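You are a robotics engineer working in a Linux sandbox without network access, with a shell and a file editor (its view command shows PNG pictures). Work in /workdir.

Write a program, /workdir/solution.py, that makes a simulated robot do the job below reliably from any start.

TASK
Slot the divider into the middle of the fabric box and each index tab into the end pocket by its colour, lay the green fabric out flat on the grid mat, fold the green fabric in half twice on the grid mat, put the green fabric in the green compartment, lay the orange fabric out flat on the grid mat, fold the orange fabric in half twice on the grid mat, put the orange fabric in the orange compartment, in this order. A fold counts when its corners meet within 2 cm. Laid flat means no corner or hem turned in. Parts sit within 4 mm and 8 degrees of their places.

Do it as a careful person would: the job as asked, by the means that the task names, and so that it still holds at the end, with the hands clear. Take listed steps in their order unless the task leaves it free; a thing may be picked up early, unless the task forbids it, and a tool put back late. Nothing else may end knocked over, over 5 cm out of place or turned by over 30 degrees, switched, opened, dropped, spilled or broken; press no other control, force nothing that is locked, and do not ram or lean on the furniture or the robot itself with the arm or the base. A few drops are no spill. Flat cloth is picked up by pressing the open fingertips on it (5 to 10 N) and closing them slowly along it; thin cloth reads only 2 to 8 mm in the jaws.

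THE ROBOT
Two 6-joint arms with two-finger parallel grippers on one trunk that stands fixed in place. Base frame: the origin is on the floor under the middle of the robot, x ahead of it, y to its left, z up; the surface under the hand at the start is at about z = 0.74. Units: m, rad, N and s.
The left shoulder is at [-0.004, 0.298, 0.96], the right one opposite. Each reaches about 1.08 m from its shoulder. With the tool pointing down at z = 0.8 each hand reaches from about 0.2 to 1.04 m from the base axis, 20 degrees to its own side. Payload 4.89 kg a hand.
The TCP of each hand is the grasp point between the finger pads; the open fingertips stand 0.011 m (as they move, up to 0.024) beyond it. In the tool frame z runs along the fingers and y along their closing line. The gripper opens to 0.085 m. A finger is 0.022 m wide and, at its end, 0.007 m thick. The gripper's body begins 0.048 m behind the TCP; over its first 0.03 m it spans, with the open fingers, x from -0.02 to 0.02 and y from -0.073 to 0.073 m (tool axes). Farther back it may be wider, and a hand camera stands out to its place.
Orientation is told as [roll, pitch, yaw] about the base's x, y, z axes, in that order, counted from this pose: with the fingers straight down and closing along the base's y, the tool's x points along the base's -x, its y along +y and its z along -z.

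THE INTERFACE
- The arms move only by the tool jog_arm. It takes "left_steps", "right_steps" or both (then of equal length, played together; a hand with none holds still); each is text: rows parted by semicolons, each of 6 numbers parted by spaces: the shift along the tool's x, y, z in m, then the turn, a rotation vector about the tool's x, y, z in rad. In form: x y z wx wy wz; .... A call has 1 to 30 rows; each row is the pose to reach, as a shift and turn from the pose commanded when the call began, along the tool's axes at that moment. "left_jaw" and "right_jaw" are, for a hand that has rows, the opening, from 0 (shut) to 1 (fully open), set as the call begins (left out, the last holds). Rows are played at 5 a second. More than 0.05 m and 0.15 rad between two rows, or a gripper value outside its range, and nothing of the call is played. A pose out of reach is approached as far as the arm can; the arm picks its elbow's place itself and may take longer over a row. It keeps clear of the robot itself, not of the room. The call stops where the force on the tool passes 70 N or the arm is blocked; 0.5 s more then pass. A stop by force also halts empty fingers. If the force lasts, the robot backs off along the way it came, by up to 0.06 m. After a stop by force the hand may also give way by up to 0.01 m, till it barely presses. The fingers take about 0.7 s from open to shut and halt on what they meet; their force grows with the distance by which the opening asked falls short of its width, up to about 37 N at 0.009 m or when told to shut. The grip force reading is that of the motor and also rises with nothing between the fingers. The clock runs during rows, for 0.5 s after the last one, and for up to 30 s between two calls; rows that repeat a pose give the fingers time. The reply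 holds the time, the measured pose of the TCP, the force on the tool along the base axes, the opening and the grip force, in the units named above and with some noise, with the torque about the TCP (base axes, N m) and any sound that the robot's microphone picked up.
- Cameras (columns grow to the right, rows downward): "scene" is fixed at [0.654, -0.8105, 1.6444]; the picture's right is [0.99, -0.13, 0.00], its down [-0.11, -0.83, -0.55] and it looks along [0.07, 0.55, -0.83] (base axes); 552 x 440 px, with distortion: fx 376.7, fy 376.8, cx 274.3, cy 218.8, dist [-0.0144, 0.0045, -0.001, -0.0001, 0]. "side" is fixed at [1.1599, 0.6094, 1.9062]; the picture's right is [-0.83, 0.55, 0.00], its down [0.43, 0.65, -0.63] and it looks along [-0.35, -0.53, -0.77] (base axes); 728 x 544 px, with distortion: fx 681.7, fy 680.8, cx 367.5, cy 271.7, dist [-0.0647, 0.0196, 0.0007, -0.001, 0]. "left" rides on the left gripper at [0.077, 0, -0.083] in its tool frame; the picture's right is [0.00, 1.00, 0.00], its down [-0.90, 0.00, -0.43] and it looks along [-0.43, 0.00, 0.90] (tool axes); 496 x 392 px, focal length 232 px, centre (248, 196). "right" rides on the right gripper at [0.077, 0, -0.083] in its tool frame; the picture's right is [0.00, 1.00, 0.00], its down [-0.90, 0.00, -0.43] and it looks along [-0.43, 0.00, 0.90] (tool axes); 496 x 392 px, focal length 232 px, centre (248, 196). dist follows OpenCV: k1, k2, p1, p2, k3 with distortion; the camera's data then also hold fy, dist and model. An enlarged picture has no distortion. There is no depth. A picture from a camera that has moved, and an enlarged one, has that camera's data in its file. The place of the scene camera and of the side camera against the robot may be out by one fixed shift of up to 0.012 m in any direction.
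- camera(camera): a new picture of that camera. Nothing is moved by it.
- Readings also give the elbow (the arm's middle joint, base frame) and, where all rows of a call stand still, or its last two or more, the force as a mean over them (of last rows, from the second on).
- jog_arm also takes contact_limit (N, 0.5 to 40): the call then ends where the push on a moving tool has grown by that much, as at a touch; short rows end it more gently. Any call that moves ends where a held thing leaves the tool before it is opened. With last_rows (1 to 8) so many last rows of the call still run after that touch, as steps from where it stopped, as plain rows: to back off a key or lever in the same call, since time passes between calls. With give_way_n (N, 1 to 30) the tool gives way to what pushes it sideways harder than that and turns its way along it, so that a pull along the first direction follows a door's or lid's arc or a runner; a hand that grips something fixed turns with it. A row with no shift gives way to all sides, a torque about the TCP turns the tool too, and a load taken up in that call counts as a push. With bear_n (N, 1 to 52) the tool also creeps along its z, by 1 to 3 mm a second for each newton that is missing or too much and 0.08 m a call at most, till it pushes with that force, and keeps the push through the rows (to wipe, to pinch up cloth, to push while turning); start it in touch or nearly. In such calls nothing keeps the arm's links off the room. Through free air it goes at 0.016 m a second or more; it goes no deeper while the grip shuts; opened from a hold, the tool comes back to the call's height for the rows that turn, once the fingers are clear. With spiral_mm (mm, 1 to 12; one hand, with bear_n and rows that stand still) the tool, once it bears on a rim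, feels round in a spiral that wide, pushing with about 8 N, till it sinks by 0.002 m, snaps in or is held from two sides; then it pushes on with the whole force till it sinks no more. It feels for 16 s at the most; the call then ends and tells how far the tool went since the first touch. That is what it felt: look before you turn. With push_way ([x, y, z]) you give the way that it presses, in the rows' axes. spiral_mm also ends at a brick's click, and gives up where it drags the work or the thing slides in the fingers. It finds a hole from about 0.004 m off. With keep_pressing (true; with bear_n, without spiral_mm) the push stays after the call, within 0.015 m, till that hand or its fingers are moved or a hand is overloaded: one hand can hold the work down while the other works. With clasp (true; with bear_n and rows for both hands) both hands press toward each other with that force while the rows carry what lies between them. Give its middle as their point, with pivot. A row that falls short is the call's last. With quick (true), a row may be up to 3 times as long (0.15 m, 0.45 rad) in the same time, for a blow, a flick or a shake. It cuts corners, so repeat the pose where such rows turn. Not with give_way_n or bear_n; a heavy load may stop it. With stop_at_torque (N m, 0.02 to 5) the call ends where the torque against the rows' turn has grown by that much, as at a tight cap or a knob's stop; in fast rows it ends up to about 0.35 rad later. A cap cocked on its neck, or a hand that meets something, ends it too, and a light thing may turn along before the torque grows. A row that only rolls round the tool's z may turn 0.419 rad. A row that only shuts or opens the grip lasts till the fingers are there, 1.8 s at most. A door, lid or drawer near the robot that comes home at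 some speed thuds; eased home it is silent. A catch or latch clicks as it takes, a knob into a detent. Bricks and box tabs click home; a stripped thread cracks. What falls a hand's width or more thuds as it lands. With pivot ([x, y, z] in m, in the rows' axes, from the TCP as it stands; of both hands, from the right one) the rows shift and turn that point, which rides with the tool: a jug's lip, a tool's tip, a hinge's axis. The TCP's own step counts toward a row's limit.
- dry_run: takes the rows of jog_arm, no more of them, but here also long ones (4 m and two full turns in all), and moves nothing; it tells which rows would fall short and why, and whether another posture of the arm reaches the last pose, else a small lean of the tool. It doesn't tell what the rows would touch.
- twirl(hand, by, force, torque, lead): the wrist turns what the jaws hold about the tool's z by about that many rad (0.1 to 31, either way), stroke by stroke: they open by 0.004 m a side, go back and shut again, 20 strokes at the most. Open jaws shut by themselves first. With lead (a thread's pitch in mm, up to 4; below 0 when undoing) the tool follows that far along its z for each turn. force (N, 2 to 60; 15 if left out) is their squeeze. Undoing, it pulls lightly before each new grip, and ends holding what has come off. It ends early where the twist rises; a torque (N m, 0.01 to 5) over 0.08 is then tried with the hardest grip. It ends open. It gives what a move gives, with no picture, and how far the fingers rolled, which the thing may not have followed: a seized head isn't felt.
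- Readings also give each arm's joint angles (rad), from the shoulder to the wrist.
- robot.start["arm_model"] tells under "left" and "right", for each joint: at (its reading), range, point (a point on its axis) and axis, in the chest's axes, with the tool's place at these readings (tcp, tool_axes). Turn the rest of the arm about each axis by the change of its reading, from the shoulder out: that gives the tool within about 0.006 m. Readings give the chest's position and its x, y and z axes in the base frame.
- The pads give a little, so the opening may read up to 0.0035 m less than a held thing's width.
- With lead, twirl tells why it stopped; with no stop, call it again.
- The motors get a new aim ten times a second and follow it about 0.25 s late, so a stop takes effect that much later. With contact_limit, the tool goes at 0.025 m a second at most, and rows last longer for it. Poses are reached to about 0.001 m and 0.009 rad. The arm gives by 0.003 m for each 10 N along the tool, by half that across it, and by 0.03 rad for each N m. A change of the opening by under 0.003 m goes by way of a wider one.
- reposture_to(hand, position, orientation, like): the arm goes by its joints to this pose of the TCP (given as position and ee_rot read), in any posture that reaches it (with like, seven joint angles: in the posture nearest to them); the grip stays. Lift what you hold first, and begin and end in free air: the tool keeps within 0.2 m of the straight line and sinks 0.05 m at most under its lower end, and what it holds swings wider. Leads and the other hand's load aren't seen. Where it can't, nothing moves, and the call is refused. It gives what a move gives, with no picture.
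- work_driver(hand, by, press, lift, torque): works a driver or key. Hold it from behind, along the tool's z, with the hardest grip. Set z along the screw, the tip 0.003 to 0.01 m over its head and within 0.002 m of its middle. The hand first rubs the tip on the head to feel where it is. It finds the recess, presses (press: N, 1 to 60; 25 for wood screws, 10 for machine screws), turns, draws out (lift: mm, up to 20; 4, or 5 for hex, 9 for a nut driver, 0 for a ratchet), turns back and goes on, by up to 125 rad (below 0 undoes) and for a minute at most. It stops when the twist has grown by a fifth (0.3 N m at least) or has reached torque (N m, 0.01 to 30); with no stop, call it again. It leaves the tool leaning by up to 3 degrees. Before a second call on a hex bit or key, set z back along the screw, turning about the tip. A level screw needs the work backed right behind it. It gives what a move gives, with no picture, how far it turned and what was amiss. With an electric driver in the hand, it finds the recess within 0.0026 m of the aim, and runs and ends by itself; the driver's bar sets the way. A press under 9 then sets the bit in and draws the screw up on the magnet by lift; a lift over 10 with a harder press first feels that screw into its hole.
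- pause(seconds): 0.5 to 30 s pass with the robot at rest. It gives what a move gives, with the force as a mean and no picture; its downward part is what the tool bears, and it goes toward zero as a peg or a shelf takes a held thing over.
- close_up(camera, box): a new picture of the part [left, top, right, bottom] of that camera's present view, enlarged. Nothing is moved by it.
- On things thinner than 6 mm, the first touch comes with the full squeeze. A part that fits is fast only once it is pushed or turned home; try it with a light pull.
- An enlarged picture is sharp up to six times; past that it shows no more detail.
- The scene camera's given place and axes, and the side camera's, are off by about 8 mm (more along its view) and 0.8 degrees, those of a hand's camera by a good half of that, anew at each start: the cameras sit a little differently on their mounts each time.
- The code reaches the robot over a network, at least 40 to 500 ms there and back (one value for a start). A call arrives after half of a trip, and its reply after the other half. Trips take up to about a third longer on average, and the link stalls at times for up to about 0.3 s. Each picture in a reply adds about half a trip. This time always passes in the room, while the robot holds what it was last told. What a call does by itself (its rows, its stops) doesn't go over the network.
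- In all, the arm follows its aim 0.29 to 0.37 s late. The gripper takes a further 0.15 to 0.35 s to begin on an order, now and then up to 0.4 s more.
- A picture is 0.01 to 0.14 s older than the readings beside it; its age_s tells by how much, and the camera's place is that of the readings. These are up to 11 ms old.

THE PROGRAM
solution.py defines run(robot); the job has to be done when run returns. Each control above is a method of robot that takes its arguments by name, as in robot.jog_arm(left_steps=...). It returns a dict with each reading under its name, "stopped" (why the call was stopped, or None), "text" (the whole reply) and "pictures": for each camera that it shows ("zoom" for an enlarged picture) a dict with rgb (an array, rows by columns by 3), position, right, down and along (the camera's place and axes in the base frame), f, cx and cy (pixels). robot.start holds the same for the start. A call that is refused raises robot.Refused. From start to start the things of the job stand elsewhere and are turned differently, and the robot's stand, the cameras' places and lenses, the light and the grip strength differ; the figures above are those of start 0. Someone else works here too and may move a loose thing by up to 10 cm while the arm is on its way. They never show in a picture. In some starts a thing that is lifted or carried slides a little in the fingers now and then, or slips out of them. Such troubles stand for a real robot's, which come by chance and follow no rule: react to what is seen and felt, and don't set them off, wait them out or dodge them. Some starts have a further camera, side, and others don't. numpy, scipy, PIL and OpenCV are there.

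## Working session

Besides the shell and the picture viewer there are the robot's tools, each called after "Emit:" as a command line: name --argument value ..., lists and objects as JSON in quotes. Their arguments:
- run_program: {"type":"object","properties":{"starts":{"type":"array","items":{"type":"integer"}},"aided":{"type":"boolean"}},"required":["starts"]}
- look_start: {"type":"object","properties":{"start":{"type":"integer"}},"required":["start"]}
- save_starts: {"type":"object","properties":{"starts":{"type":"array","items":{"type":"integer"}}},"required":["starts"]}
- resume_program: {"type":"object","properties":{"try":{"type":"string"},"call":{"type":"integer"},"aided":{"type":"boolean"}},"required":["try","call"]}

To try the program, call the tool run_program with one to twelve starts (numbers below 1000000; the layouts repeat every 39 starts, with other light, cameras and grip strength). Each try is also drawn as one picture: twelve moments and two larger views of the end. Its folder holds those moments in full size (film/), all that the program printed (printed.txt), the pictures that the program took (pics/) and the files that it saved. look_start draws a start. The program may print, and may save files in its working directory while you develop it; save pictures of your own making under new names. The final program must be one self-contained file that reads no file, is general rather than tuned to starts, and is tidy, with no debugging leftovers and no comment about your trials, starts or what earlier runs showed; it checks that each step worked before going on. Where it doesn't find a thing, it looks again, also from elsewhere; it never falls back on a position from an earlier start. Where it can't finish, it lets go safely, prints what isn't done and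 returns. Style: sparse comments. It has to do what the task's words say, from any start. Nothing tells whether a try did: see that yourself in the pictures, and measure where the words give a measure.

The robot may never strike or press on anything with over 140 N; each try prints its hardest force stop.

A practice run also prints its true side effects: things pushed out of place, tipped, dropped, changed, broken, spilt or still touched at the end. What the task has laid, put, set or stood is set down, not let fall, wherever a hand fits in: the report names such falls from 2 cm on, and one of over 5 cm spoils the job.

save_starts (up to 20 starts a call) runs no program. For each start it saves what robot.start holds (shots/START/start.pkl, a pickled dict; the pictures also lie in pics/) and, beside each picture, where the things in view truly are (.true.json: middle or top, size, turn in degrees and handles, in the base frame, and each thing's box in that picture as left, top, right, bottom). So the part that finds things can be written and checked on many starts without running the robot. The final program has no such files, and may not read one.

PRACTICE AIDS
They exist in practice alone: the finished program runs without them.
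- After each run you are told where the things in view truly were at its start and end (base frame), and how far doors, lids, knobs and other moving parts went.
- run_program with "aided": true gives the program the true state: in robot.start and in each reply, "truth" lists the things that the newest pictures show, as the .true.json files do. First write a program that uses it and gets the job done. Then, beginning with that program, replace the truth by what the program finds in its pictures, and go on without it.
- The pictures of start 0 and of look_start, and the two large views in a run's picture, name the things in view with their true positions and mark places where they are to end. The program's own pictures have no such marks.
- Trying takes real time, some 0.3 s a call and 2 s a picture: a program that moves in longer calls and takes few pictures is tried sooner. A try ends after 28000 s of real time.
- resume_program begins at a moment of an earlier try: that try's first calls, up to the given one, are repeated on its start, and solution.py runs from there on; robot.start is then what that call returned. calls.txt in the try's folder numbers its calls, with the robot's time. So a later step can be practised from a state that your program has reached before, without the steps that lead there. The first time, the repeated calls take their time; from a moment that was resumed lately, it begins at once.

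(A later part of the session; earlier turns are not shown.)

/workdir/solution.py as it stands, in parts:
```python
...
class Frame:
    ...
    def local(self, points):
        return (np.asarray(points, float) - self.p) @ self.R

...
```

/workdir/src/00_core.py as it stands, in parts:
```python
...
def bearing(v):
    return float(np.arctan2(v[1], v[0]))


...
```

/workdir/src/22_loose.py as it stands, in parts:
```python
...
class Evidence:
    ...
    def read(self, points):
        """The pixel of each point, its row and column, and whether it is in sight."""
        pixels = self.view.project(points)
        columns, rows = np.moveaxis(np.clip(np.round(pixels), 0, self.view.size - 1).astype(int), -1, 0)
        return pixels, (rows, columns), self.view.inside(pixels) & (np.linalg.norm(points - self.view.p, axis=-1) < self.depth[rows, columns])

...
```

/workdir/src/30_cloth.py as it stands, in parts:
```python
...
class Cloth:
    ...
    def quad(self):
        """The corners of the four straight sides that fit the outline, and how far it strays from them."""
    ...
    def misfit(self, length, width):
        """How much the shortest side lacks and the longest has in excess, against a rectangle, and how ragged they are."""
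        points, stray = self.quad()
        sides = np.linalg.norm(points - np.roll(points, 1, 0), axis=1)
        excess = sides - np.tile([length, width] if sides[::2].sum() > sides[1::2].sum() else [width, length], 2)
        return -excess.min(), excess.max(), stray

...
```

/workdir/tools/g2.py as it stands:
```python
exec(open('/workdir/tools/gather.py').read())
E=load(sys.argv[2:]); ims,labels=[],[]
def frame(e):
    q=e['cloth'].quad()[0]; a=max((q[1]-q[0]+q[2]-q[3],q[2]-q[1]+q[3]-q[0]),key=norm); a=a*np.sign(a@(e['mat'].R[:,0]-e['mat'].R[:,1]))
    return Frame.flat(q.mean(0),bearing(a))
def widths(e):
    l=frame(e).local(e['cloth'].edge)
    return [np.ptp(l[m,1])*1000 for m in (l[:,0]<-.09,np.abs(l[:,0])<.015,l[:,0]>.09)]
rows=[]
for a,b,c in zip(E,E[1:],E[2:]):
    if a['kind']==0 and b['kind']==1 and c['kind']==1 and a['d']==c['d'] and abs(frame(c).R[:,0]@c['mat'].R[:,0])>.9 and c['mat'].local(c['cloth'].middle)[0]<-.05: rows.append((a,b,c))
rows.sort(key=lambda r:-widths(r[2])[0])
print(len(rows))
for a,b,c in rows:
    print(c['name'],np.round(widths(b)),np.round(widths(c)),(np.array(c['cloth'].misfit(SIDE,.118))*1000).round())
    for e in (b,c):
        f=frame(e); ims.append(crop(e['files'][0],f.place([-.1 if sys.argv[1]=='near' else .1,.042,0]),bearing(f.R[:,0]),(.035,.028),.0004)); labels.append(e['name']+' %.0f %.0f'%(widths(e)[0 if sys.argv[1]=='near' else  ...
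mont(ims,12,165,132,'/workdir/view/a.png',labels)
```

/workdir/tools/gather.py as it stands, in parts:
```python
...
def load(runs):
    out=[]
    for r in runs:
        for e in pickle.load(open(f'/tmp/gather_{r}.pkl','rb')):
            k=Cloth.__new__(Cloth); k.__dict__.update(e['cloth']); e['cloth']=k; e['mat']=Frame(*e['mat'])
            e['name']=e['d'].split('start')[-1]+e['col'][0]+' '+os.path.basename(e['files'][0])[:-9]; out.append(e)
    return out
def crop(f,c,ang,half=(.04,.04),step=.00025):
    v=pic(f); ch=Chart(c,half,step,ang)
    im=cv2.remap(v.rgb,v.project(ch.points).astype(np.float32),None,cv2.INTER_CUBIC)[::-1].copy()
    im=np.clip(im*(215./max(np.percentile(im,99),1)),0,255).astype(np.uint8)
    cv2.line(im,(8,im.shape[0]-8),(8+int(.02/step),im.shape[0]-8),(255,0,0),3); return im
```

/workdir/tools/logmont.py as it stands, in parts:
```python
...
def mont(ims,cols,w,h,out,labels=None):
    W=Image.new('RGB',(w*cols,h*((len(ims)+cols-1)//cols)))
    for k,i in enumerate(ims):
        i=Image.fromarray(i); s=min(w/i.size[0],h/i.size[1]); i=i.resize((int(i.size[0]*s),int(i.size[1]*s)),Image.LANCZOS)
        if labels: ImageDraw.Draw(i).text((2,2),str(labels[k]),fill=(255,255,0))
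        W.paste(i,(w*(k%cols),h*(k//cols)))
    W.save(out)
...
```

View /workdir/view/a.png

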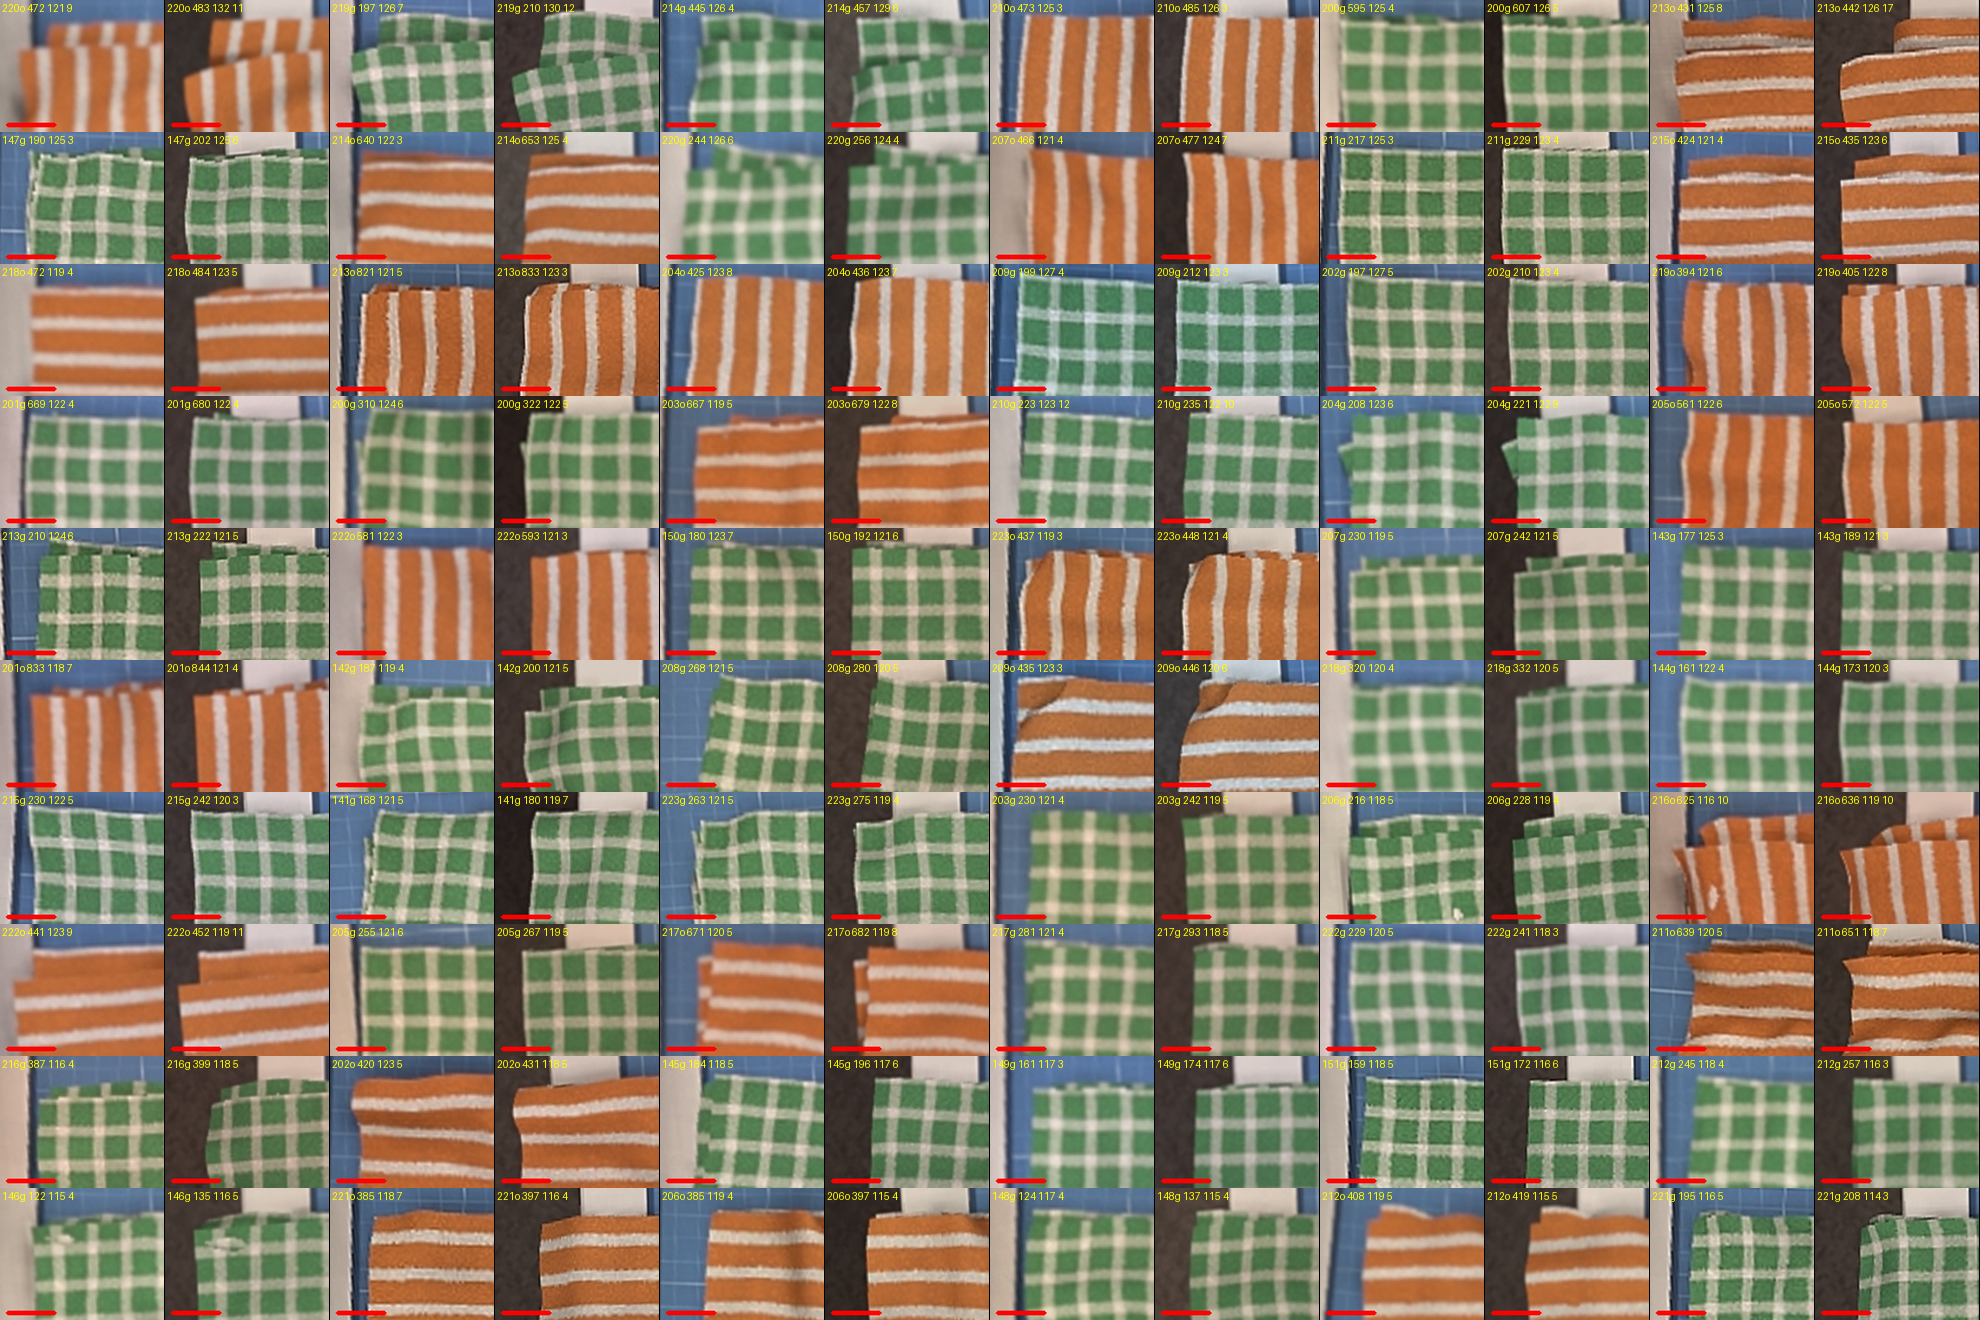

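```bash
cd /workdir && diff <(grep -v "note(\|mark(\|report(" runs/032_start141/solution.py | sed '/^import os, pickle/,$d') solution.py | head -80; cat src/00_core.py | sed -n 130,299p
```

```text
69,71c69,71
< def leaning(closing, lean=0.0):
<     """Fingers down and closing along a level line, leant about it away from the camera's side."""
<     return tool_frame(-UP, closing) @ turn([0.0, -lean, 0.0])
---
> def upright(closing):
>     """Fingers straight down and closing along a level line."""
>     return tool_frame(-UP, closing)
368c368
<     n, labels, stats, _ = cv2.connectedComponentsWithStats(mask.astype(np.uint8))
---
>     _, labels, stats, _ = cv2.connectedComponentsWithStats(mask.astype(np.uint8))
1023d1022
<         self.grain = np.angle(weave.sum()) / 4
1037c1036
<         self.bend = bend = np.arctan2(np.cross(before, after)[:, 2], (before * after).sum(1))
---
>         bend = np.arctan2(np.cross(before, after)[:, 2], (before * after).sum(1))
1210,1213c1209,1212
<             mask = ndimage.binary_fill_holes(patches[0])
<             self.middle = chart.points[mask].mean(0)
<             self.sides = np.sort(cv2.minAreaRect(outline(mask).astype(np.float32))[1]) * chart.step
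<             self.fill = mask.sum() * chart.step ** 2 / self.sides.prod()
---
>             hull = cv2.convexHull(outline(patches[0]).astype(np.float32))
>             self.middle = chart.points[patches[0]].mean(0)
>             self.sides = np.sort(cv2.minAreaRect(hull)[1]) * chart.step
>             self.fill = cv2.contourArea(hull) * chart.step ** 2 / self.sides.prod()
1216c1215
<         return self.sides[0] > 0.1 and self.sides[1] < 0.138 and self.fill > 0.8
---
>         return self.sides[0] > 0.088 and 0.108 < self.sides[1] < 0.14 and self.fill > 0.87
1250c1249
<         body, (p, R) = self.body, (at_height(point, TABLE_GUESS + FINGERTIP), leaning(np.cross(UP, self.body.arms['right'].outward(point))))
---
>         body, (p, R) = self.body, (at_height(point, TABLE_GUESS + FINGERTIP), upright(np.cross(UP, self.body.arms['right'].outward(point))))
1672c1671
<                 R = turn(lean * axis) @ leaning(turn(yaw * UP) @ -axis)
---
>                 R = turn(lean * axis) @ upright(turn(yaw * UP) @ -axis)
1754c1753
<             stopped = self.body.play({hand: [(tool.p + aside * outward + z * UP, tool.R) for aside, z in way]}, contact_limit=limit)
---
>             self.body.play({hand: [(tool.p + aside * outward + z * UP, tool.R) for aside, z in way]}, contact_limit=limit)
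1868a1868
>                 print('Setback: %s.' % failure)
1889c1889
< FOLDED = [Rectangle(SIDE, SIDE, 0.04, 0.018, 0.022), Rectangle(SIDE, 0.118, 0.024, 0.009, 0.016), Rectangle(0.122, 0.122, 0.018, 0.011, 0.015)]
---
> FOLDED = [Rectangle(SIDE, SIDE, 0.04, 0.018, 0.022), Rectangle(SIDE, 0.118, 0.024, 0.009, 0.016), Rectangle(0.122, 0.122, 0.018, 0.013, 0.015)]
1908c1908
<             R = turn(-axis * lean) @ leaning(self.side * inward) @ turn([0.0, self.tilt, 0.0])
---
>             R = turn(-axis * lean) @ upright(self.side * inward) @ turn([0.0, self.tilt, 0.0])
2044c2044
<                     away = -np.sign((point - middle) @ leaning(side * inward)[:, 0])
---
>                     away = -np.sign((point - middle) @ upright(side * inward)[:, 0])
2232,2236c2232,2234
<         for spot in sorted(spots, key=lambda spot: -spot.merit):
<             grips = self.choose({'right': (spot.point, spot.closing)}, lambda _: [station(-0.05, -0.1, 0.0)])
<             if grips:
<                 break
<         self.pinch(grips)
---
>         options = (self.choose({'right': (spot.point, spot.closing)}, lambda _: [station(-0.05, -0.1, 0.0)])
>                    for spot in sorted(spots, key=lambda spot: -spot.merit))
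>         self.pinch(next(filter(None, options), None))
2280d2277
<                      *['%s%s%.2f' % (self.mat.local(s.point)[:2].round(2), 'C' if s.corner else 'd' if s.closing is s.bulk else 'e', s.merit) for s in (left, right)])
2393,2394c2390,2391
<         stations = [{'left': (floor.place([0, s, z]), -floor.R[:, 1])}
<                     for s, z in ((-0.14, 0.12), (-0.11, 0.12), (-0.055, 0.105), (0.005, 0.058), (0.033, 0.024), (0.045, 0.01))]
---
>         stations = [{'left': (floor.place([0, s, z]) - 0.003 * clamp.arm.outward(floor.p), -floor.R[:, 1])}
>                     for s, z in ((-0.14, 0.12), (-0.11, 0.12), (-0.055, 0.105), (0.003, 0.058), (0.029, 0.024), (0.04, 0.01))]
2397d2393
<         watch(self, 'hang')
2401d2396
<         watch(self, 'over')
        """Joint angles for a pose in the arm's first posture, or None if a joint would be near its end."""
        wrist = p - self.hand_length * R[:, 2] - self.base
        offset = (self.wrist - self.base) @ self.normal / np.hypot(*wrist[:2])
        swing = bearing(wrist) + np.arccos(np.clip(offset, -1, 1)) - bearing(self.normal)
        back = turn(-swing * UP)
        pitch = np.angle(-1j * self.wrist_side * (back @ R[:, 2] @ self.in_plane) / (self.axes[4] @ self.in_plane))
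        shoulder, upper, fore = np.diff(self.points[:4], axis=0) @ self.in_plane
        target = back @ wrist @ self.in_plane - shoulder + (self.points[3] - self.wrist) @ self.in_plane * np.exp(1j * pitch)
        cosine = (abs(target) ** 2 - abs(upper) ** 2 - abs(fore) ** 2) / abs(2 * upper * fore)
        if abs(cosine) > 1:
            return None
        elbow = np.copysign(np.arccos(cosine), np.angle(fore / upper)) - np.angle(fore / upper)
        lift = np.angle(target / (upper + fore * np.exp(1j * elbow)))
        rest = turn(-pitch * self.normal) @ back @ R @ self.R.T
        fifth, sixth = rest @ self.axes[5], self.axes[4] @ rest
        changes = [swing, lift, elbow, pitch - lift - elbow, np.arctan2(fifth @ self.sixth_by_fifth, fifth @ self.axes[5]),
                   np.arctan2(sixth @ self.sixth_by_fifth, sixth @ self.axes[4])]
        middle = self.limits.mean(1)
        q = middle + wrap(self.at + self.senses * changes - middle)
        room = self.limits[:, 1] - middle - np.abs(q - middle)
        return q if room[:5 if any_roll else 6].min() > spare and room[2] > 2 * spare else None

    def outward(self, p):
        return level(p - self.base)

    def balls(self, p, R):
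        """The forearm, wrist and hand at a pose as rows of centre and radius; None if out of reach."""
        q = self.solve(p, R)
        if q is None:
            return None
        joints = np.column_stack([np.vstack([self.forward(q)[2][2:5], p - np.outer([self.hand_length, 0.13], R[:, 2])]), self.LINKS])
        links = [np.linspace(a, b, 2 + int(norm(b - a) / 0.04)) for a, b in zip(joints, joints[1:])]
        return np.vstack(links + [np.column_stack([p + self.HAND[:, :3] @ R.T, self.HAND[:, 3]])])


# ---------------------------------------------------------------- motion

class Body:
    """The robot's readings and moves, in the base frame."""

    def __init__(self, robot):
        self.robot = robot
        self.now = start = robot.start
        self.jaws = {hand: FULL_OPEN for hand in HANDS}
        self.arms = {h: Arm(start['arm_model'][h], start['chest position'], start['chest axes']) for h in HANDS}

    def pose(self, hand):
        R = Rotation.from_euler('xyz', self.now[hand + '_ee_rot']).as_matrix() @ TOOL_DOWN
        return np.array(self.now[hand + '_position']), R

    def width(self, hand):
        return self.now[hand + '_gripper_width']

    def force(self, hand):
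        return np.array(self.now[hand + '_wrist_force'])

    def rows(self, hand, path):
        """Poses as the text of a jog, with no step longer than a row may be."""
        p0, R0 = p, R = self.pose(hand)
        rows = []
        for q, Q in path:
            shift, swing = q - p, rotvec(R.T @ Q)
            p, R = p + shift / max(norm(shift) / 0.049, 1), R @ turn(swing / max(norm(swing) / 0.148, 1))
            rows.append(' '.join('%.5f' % v for v in np.r_[R0.T @ (p - p0), rotvec(R0.T @ R)]))
        return ';'.join(rows)

    def play(self, paths, jaws=None, **options):
        """Plays a list of poses for each hand; returns why it was stopped, if it was."""
        first, length = 0, max(len(path) for path in paths.values())
        paths = {hand: path + path[-1:] * (length - len(path)) for hand, path in paths.items()}
        while first < length:
            for hand, path in paths.items():
                options[hand + '_steps'] = self.rows(hand, path[first:first + 30])
                if jaws and hand in jaws:
                    self.jaws[hand] = jaws[hand]
                    options[hand + '_jaw'] = float(np.clip(jaws[hand] / FULL_OPEN, 0, 1))
            try:
                self.now = self.robot.jog_arm(**options)
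            except self.robot.Refused as refusal:
                raise Trouble(str(refusal)) from refusal
            stopped = self.now['stopped']
            if stopped and 'left the tool' in stopped and all(self.jaws[hand] for hand in paths):
                first += max(1, int(np.argmin([sum(norm(path[i][0] - self.pose(hand)[0]) for hand, path in paths.items())
                                               for i in range(first, min(first + 30, length))])))
            elif stopped:
                return stopped
            else:
                first += 30
        return None

    def leg(self, hand, start, goal):
        """A straight line between poses, as a function of 0..1; a large turn goes the wrist's way."""
        (p0, R0), (p, R), arm = start, goal, self.arms[hand]
        w = rotvec(R0.T @ R)
        first, last = (arm.solve(p0, R0, spare=-0.1), arm.solve(p, R)) if norm(w) > 0.5 else (None, None)
        if first is None or last is None:
            return lambda s: (p0 + s * (p - p0), R0 @ turn(s * w))
        return lambda s: (p0 + s * (p - p0), arm.forward(first + s * (last - first))[1])

    def sweep(self, routes, speed=0.22, jaws=None, ease=False, **options):
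        """Takes each hand through its list of poses, in step with the other."""
        legs, lengths = [], []
        here = {hand: self.pose(hand) for hand in routes}
        for i in range(max(len(route) for route in routes.values())):
            goals = {hand: route[min(i, len(route) - 1)] for hand, route in routes.items()}
            legs.append({hand: self.leg(hand, here[hand], goals[hand]) for hand in routes})
            here, rows = goals, 0.01
            for leg in legs[-1].values():
                poses = [leg(s) for s in np.linspace(0, 1, 7)]
                for (p, R), (q, Q) in zip(poses, poses[1:]):
                    rows = max(rows, 6 * norm(q - p) / (0.2 * speed), 6 * norm(rotvec(R.T @ Q)) / 0.135)
            lengths.append(rows if ease else np.ceil(rows))
        ends = np.r_[0, np.cumsum(lengths)]
        times = ends[-1] * eased(int(np.ceil(1.5 * ends[-1]))) if ease else np.arange(1, ends[-1] + 1)
        index = np.clip(np.searchsorted(ends, times) - 1, 0, len(legs) - 1)
        paths = {hand: [legs[i][hand]((t - ends[i]) / lengths[i]) for i, t in zip(index, times)] for hand in routes}
        return self.play(paths, jaws, **options)

    def move(self, hand, p, R=None, speed=0.22, jaw=None, **options):
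        goal = np.asarray(p, float), self.pose(hand)[1] if R is None else R
        return self.sweep({hand: [goal]}, speed, None if jaw is None else {hand: jaw}, **options)

    def travel(self, goals, jaws=None):
        """Takes the hands through free air, by the way that best keeps the arms apart."""
        here = {hand: self.pose(hand) for hand in HANDS}
        there = {**here, **goals}
        apart = lambda poses: {h: (p + 0.04 * UP - 0.09 * self.arms[h].outward(p), R) if h in goals else (p, R)
                               for h, (p, R) in poses.items()}
        enough, best = min(0.04, self.room(here) - 0.003, self.room(there) - 0.003), (-np.inf, None)
        for way in ([there], [apart(here), there], [apart(there), there], [apart(here), apart(there), there]):
            legs = [{hand: self.leg(hand, a[hand], b[hand]) for hand in HANDS} for a, b in zip([here] + way, way)]
            room = min(self.room({hand: leg[hand](s) for hand in HANDS}) for leg in legs for s in (0.2, 0.4, 0.6, 0.8))
            best = max(best, (room, way), key=lambda option: option[0])
            if room >= enough:
                break
        stopped = self.sweep({hand: [poses[hand] for poses in best[1]] for hand in goals}, jaws=jaws)
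        if stopped or not all(self.is_at(hand, *goal) for hand, goal in goals.items()):
            raise Trouble(stopped or 'an arm fell short')

    def is_at(self, hand, p, R):
        q, Q = self.pose(hand)
        return norm(q - p) < 0.012 and norm(rotvec(R.T @ Q)) < 0.06

    def stay(self, hands, rows=3, jaw=None, **options):
        jaws = None if jaw is None else {h: jaw for h in hands}
        return self.play({h: [self.pose(h)] * rows for h in hands}, jaws, **options)

    def settle(self, hand, p, R):
        """Makes up for what a longer move has missed."""
        for _ in range(3):
            q, Q = self.pose(hand)
            if norm(q - p) < 0.0004 and norm(rotvec(R.T @ Q)) < 0.003:
                return
            self.move(hand, p, R, 0.06)

    def in_reach(self, hand, p, R):
        """The pose leant outward no more than the reach asks."""
        arm = self.arms[hand]
        for lean in np.arange(0.0, 0.8, 0.05):
            Q = turn(lean * np.cross(arm.outward(p), UP)) @ R
            if arm.solve(p + 0.008 * arm.outward(p), Q) is not None:
                return p, Q
        return p, R

    def room(self, poses):
        """The gap between the arms with both hands at these poses; negative if one is out of reach."""
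        left, right = (self.arms[hand].balls(*poses[hand]) for hand in HANDS)
        if left is None or right is None:
            return -1.0
        return float((np.linalg.norm(left[:, None, :3] - right[:, :3], axis=2) - left[:, 3:] - right[:, 3]).min())
```

```bash
cd /workdir && sed -i 's/^    print(c\[.name.\].*$/    pass/' tools/g2.py && sed -i "s/rows.sort(key=lambda r:-widths(r\[2\])\[0\])/rows.sort(key=lambda r:-widths(r[2])[0 if sys.argv[1]=='near' else 2])/" tools/g2.py && python tools/g2.py far 031 032 033
```

```text
60
```

View /workdir/view/a.png

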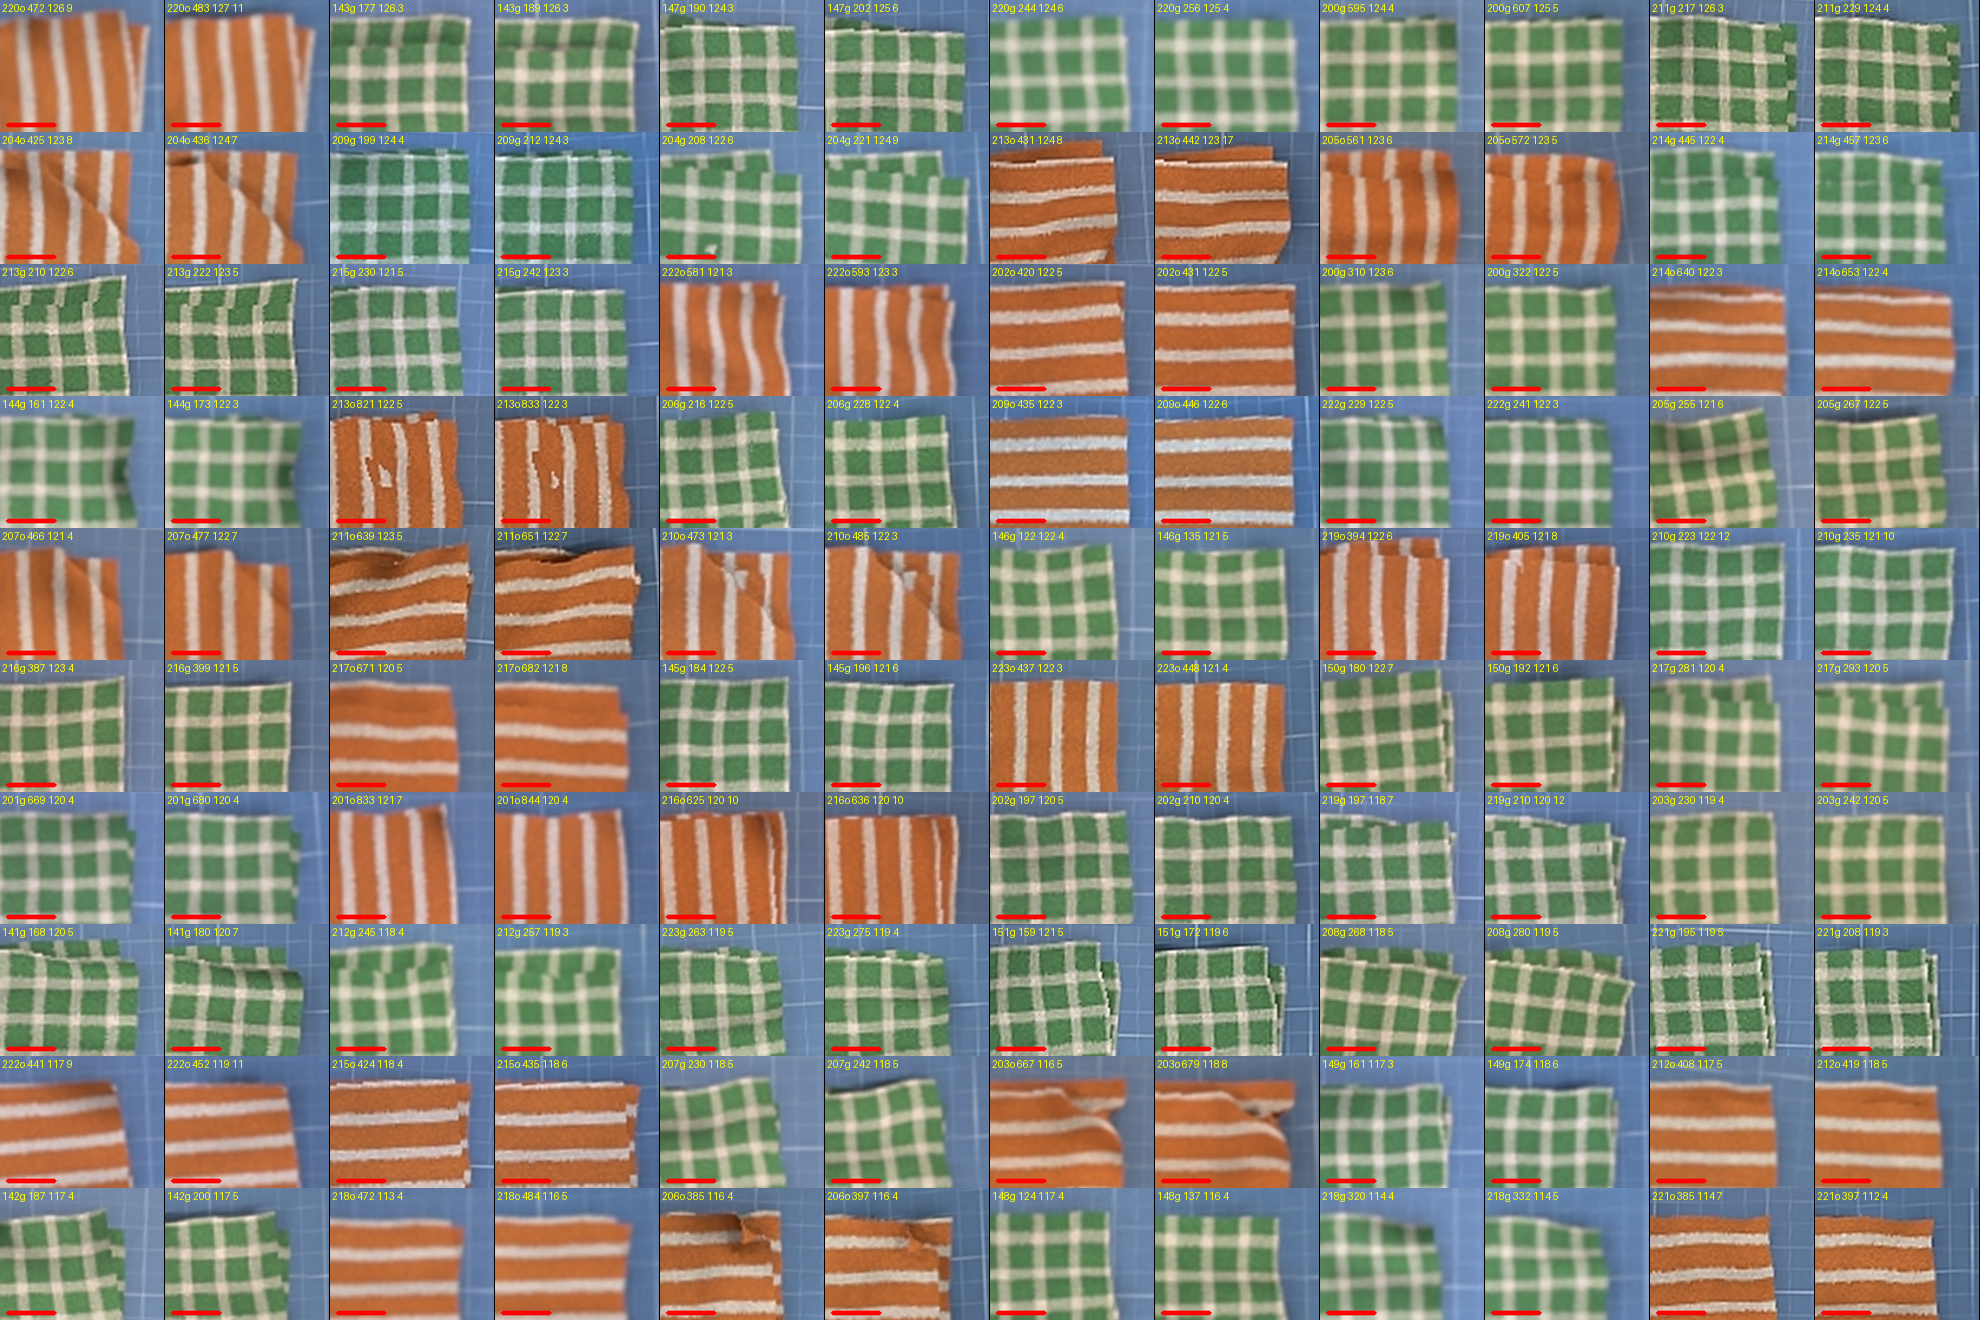

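```bash
cd /workdir && diff <(sed -n '/^PLEAT/,/^import os, pickle/p' runs/031_start204/solution.py) <(sed -n '/^PLEAT/,/^import os, pickle/p' runs/032_start141/solution.py) | grep -v "note(" | cut -c1-190 | head -70
```

```text
9d8
< NIP = np.linspace(0.036, 0.0, 5)
40,44d38
<     def nipping(self, opening):
<         """The pose with one fingertip on the point and the other, a little lower, outside it."""
<         R = turn(np.cross(self.inward, UP) * 0.0015 / (max(opening, 0.008) + 0.007)) @ self.start()[1]
<         return self.point - self.side * R[:, 1] * opening / 2 - FINGERTIP * R[:, 2], R
< 
47c41
<     """One hand's way under an edge that juts out over the table's lip, and on with it to the opposite edge."""
---
>     """One hand's way under an edge that juts out over the table's lip, and on with it."""
49,50c43,44
<     def __init__(self, arm, side, lip, goal, lean):
<         self.arm, self.side = arm, side
---
>     def __init__(self, arm, side, lip, lean):
>         self.arm, self.side, self.lip = arm, side, lip
52,53c46,50
<         self.approach, lean = self.pitched(tips, lip.R[:, 0], lean, GAPE)
<         angles = np.radians([28, 48, 70, 90, 115, 140, 158, 180])
---
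>         self.approach, self.lean = self.pitched(tips, lip.R[:, 0], lean, GAPE)
> 
>     def arc(self, goal):
>         """The poses in which the edge is turned over onto a goal."""
>         lip, angles = self.lip, np.radians([28, 48, 70, 90, 115, 140, 158, 180])
55,56c52,58
<         self.arc = [self.pitched([lip.p + s * (goal.p - lip.p) + z * UP], unit((1 - s) * lip.R[:, 0] + s * goal.R[:, 0]), pitch)[0][0]
<                     for s, z, pitch in zip(shares, heights, np.interp(angles, [0.2, 2.4], [lean, -0.35]))]
---
>         return [self.pitched([lip.p + s * (goal.p - lip.p) + z * UP], unit((1 - s) * lip.R[:, 0] + s * goal.R[:, 0]), pitch)[0][0]
>                 for s, z, pitch in zip(shares, heights, np.interp(angles, [0.2, 2.4], [self.lean, -0.35]))]
> 
>     def hoist(self):
>         """The poses in which the edge is raised till a packet hangs from it."""
>         return [self.pitched([self.lip.place([s, 0, z])], self.lip.R[:, 0], share * self.lean)[0][0]
>                 for s, z, share in ((0.006, 0.035, 0.8), (0.02, 0.07, 0.55), (0.045, 0.1, 0.3), (0.075, 0.125, 0.0))]
201,215d202
<     def nip(self, grips):
<         """Pins the cloth with one finger and sweeps its edge up against it with the other."""
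<         body, ((hand, grip),) = self.body, self.reachable(grips).items()
<         poses = [grip.nipping(opening) for opening in NIP]
<         body.travel({hand: raised(poses[0], 0.06), other(hand): self.cell.park(other(hand))}, {hand: NIP[0]})
<         self.held = dict(grips)
<         body.sweep({hand: [raised(poses[0], 0.006)]}, 0.1)
<         body.stay(grips, 6, bear_n=10)
<         for (a, A), (b, B), opening in zip(poses, poses[1:], NIP[1:]):
<             p, R = body.pose(hand)
<             body.play({hand: [(p + s * (b - a), turn(s * rotvec(B @ A.T)) @ R) for s in (0.1, 0.5, 0.9, 1.0)]}, {hand: opening}, bear_n=10)
<         body.stay(grips, 2, bear_n=8)
<         self.check_hold()
< 
470,471c457
<     def juts(self, cloth):
<         """Whether the fabric lies lengthwise, with its near end just far enough over the table's edge."""
---
>     def lies_crosswise(self, cloth):
473c459,465
<         return norm(far.p - near.p) > 0.2 and np.abs(self.beyond(near.place([[0, 0.07, 0], [0, -0.07, 0]])) - JUT).max() < 0.007
---
>         return self.folds == 1 and norm(far.p - near.p) < 0.2
> 
>     def juts(self, cloth):
>         """Whether the near end is just far enough over the table's edge where the fingers are to take it."""
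>         lane = 0.015 if self.folds else 0.07
>         lips = self.ends(cloth)[0].place([[0, lane, 0], [0, -lane, 0]])
>         return not self.lies_crosswise(cloth) and np.abs(self.beyond(lips) - JUT).max() < 0.007
476c468
<         """Slides the fabric till an end juts out; a folded one is turned by its crease, so that the layers stay together."""
```

```bash
cd /workdir && cat > tools/g3.py <<'EOF'
exec(open('/workdir/tools/gather.py').read())
E=load(sys.argv[1:]); ims,labels=[],[]
for a,b in zip(E,E[1:]):
    if a['kind']==1 and b['kind']==2 and a['d']==b['d']:
        q=b['cloth'].quad()[0]; m=b['mat']; p=max(q,key=lambda p:p@(m.R[:,0]+m.R[:,1])); p=p+.17*(q.mean(0)-p)
        ims.append(crop(b['files'][0],p,bearing(m.R[:,0]),(.03,.03),.0003)); labels.append(b['name']+' %.0f %.0f %.0f'%tuple(1000*np.array(b['cloth'].misfit(.122,.122))))
mont(ims,12,165,165,'/workdir/view/a.png',labels)
EOF
python tools/g3.py 031 032 033
```

```text
(no output)
```

View /workdir/view/a.png

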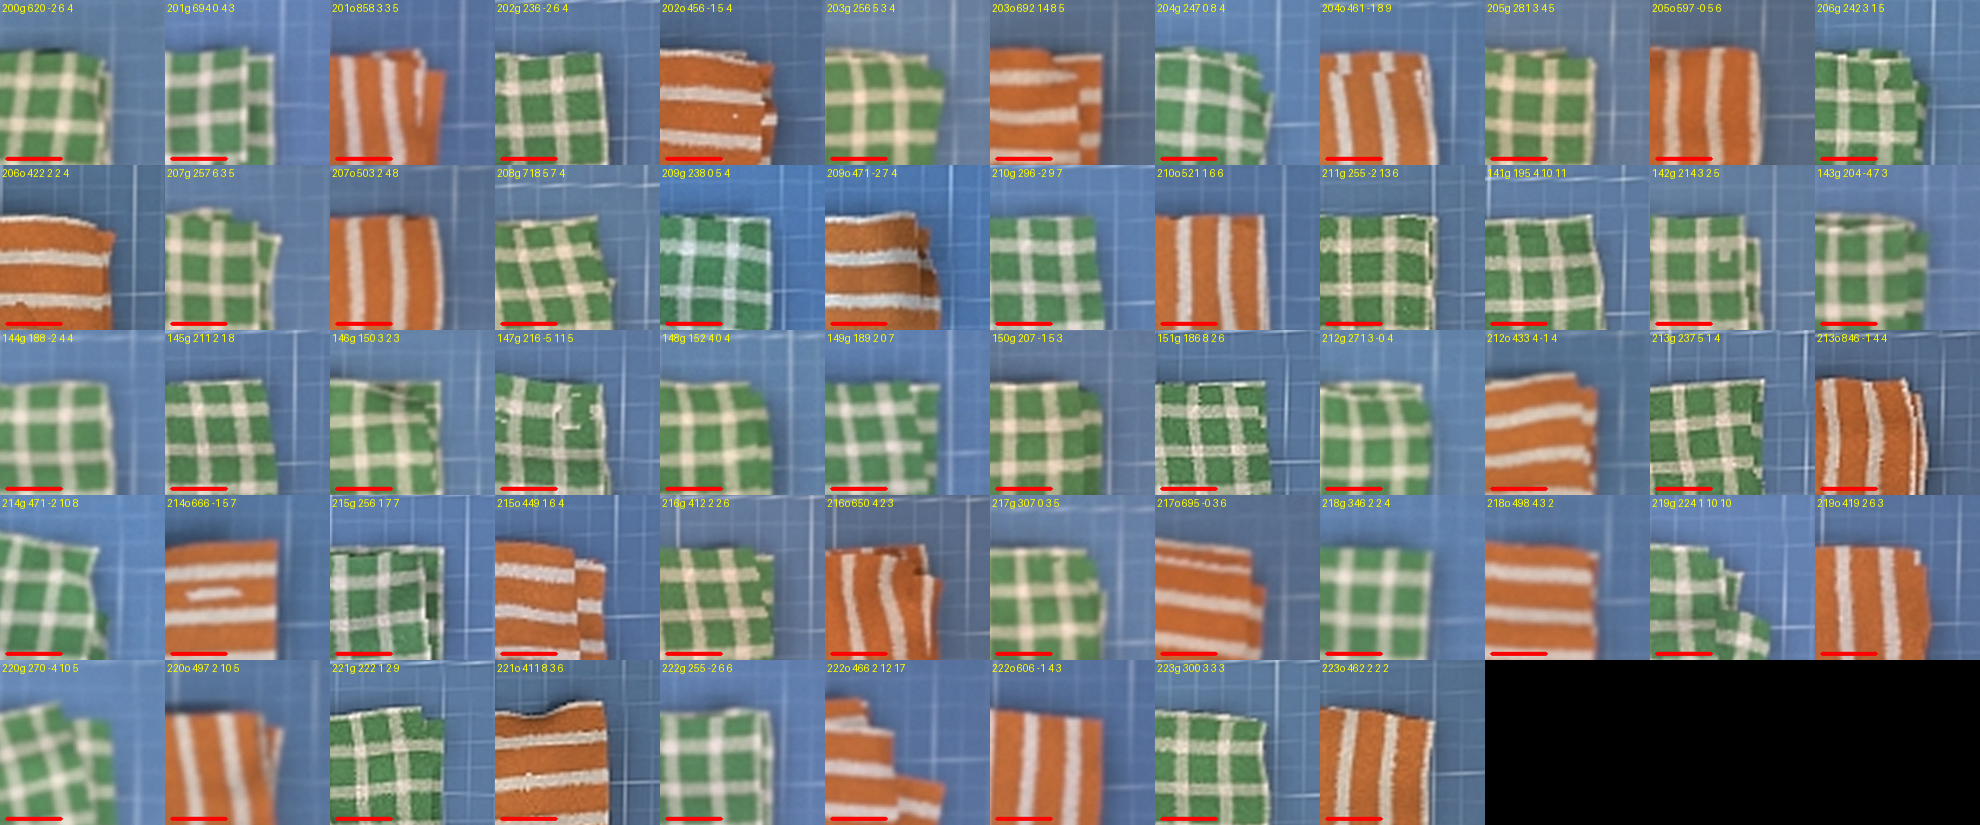

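```bash
cd /workdir && diff <(sed -n '/^PLEAT/,/^import os, pickle/p' runs/031_start204/solution.py) <(sed -n '/^PLEAT/,/^import os, pickle/p' runs/032_start141/solution.py) | grep -v "note(" | cut -c1-190 | sed -n 71,112p; cat > tools/g4.py <<'EOF'
exec(open('/workdir/tools/gather.py').read())
E=load(sys.argv[2:]); ims,labels=[],[]
for z,a,b in zip(E,E[1:],E[2:]):
    if a['kind']==0 and b['kind']==1 and a['d']==b['d'] and a['col'][0] in sys.argv[1] and a['mat'].local(a['cloth'].middle)[0]<-.06:
        m=a['mat']; U,V=m.R[:,0],m.R[:,1]
        q=a['cloth'].quad()[0]; p=min(q,key=lambda p:p@(U+V)); pl=min(q,key=lambda p:p@(U-V))
        qz=z['cloth'].quad()[0]; pz=min(qz,key=lambda p:p@(U+V))
        qb=b['cloth'].quad()[0]; pb=max(qb,key=lambda p:p@(U-V))
        for e,c in ((z,pz+.015*(U+V)),(a,p+.015*(U+V)),(b,pb-.015*(U-V))):
            ims.append(crop(e['files'][0],c,bearing(U),(.03,.03),.0004)); labels.append(e['name'])
mont(ims,15,130,130,'/workdir/view/a.png',labels)
EOF
python tools/g4.py o 031 033
```

```text
---
>         """Slides the fabric till an end juts out; a strip is swung round by its crease, so that the layers stay together."""
479,487c471,486
<         spot = near.local((near.p + far.p) / 2)
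<         if self.folds:
<             corners = cloth.quad()[0]
<             across, along = sorted(((corners[k + 1] - corners[k] + corners[k - 2] - corners[k - 1]) / 2 for k in (0, 1)), key=norm)
<             along *= np.sign(along @ (ahead - aside))
<             near, spot = Frame.flat(corners.mean(0) - along / 2, bearing(along)), [norm(along) / 2 - 0.03, 0.016 - norm(across) / 2, 0]
<         swing = wrap(bearing(ahead) - bearing(near.R[:, 0]))
<         stops = [(near.place(spot) - 0.04 * aside, 0.15 * swing)] * (swing > 1) + [(goal.place(spot), swing)]
<         self.slide(near.place(spot), stops, near.R[:, 0] if self.folds else None)
---
>         if not self.lies_crosswise(cloth):
>             middle = (near.p + far.p) / 2
>             return self.slide(middle, [(goal.place(near.local(middle)), wrap(bearing(ahead) - bearing(near.R[:, 0])))])
>         corners = cloth.quad()[0]
>         across, along = sorted(((corners[k + 1] - corners[k] + corners[k - 2] - corners[k - 1]) / 2 for k in (0, 1)), key=norm)
>         along *= np.sign(along @ (ahead - aside))
>         end, spot = Frame.flat(corners.mean(0) - along / 2, bearing(along)), np.array([norm(along) / 2 - 0.03, 0.016 - norm(across) / 2, 0])
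>         swing = 1.025 * wrap(bearing(ahead) - bearing(along))
>         stops = [(end.place(spot) - 0.04 * aside, 0.15 * swing), (goal.place(spot) - 0.001 * ahead, swing)]
>         return self.slide(end.place(spot), stops, end.R[:, 0])
> 
>     def reach_under(self, hand, side, edge):
>         """A hand's clamp at a place of the jutting edge; after a failure it takes less and comes in steeper."""
>         retry = self.failures % 3
>         lip = edge.nudged([self.beyond(edge.p) - 0.006 - 0.002 * retry, 0, 0, 0, 0, 0])
>         return Clamp(self.body.arms[hand], side, lip, 0.9 if retry else 1.2)
498,499c497,498
<         if not all(HOLDING < body.width(hand) < 0.01 for hand in clamps):
---
>         if not all(HOLDING < body.width(hand) < 0.012 for hand in clamps):
507c506
<         body, (near, far), clamps = self.body, self.ends(cloth), {}
---
>         (near, far), clamps, arcs = self.ends(cloth), {}, {}
509,513c508,510
<             bite = self.beyond(near.place([0, lane, 0])) - 0.006 - 0.002 * (self.failures % 3)
<             lip, goal = near.nudged([bite, lane, 0, 0, 0, 0]), far.nudged([-bite - slack, lane, 0, 0, 0, 0])
<             clamps[hand] = Clamp(body.arms[hand], side, lip, goal, 0.9 if self.failures % 3 else 1.2)
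<         if not all(self.cell.clear(*pose) for clamp in clamps.values() for pose in clamp.arc[2:]):
```

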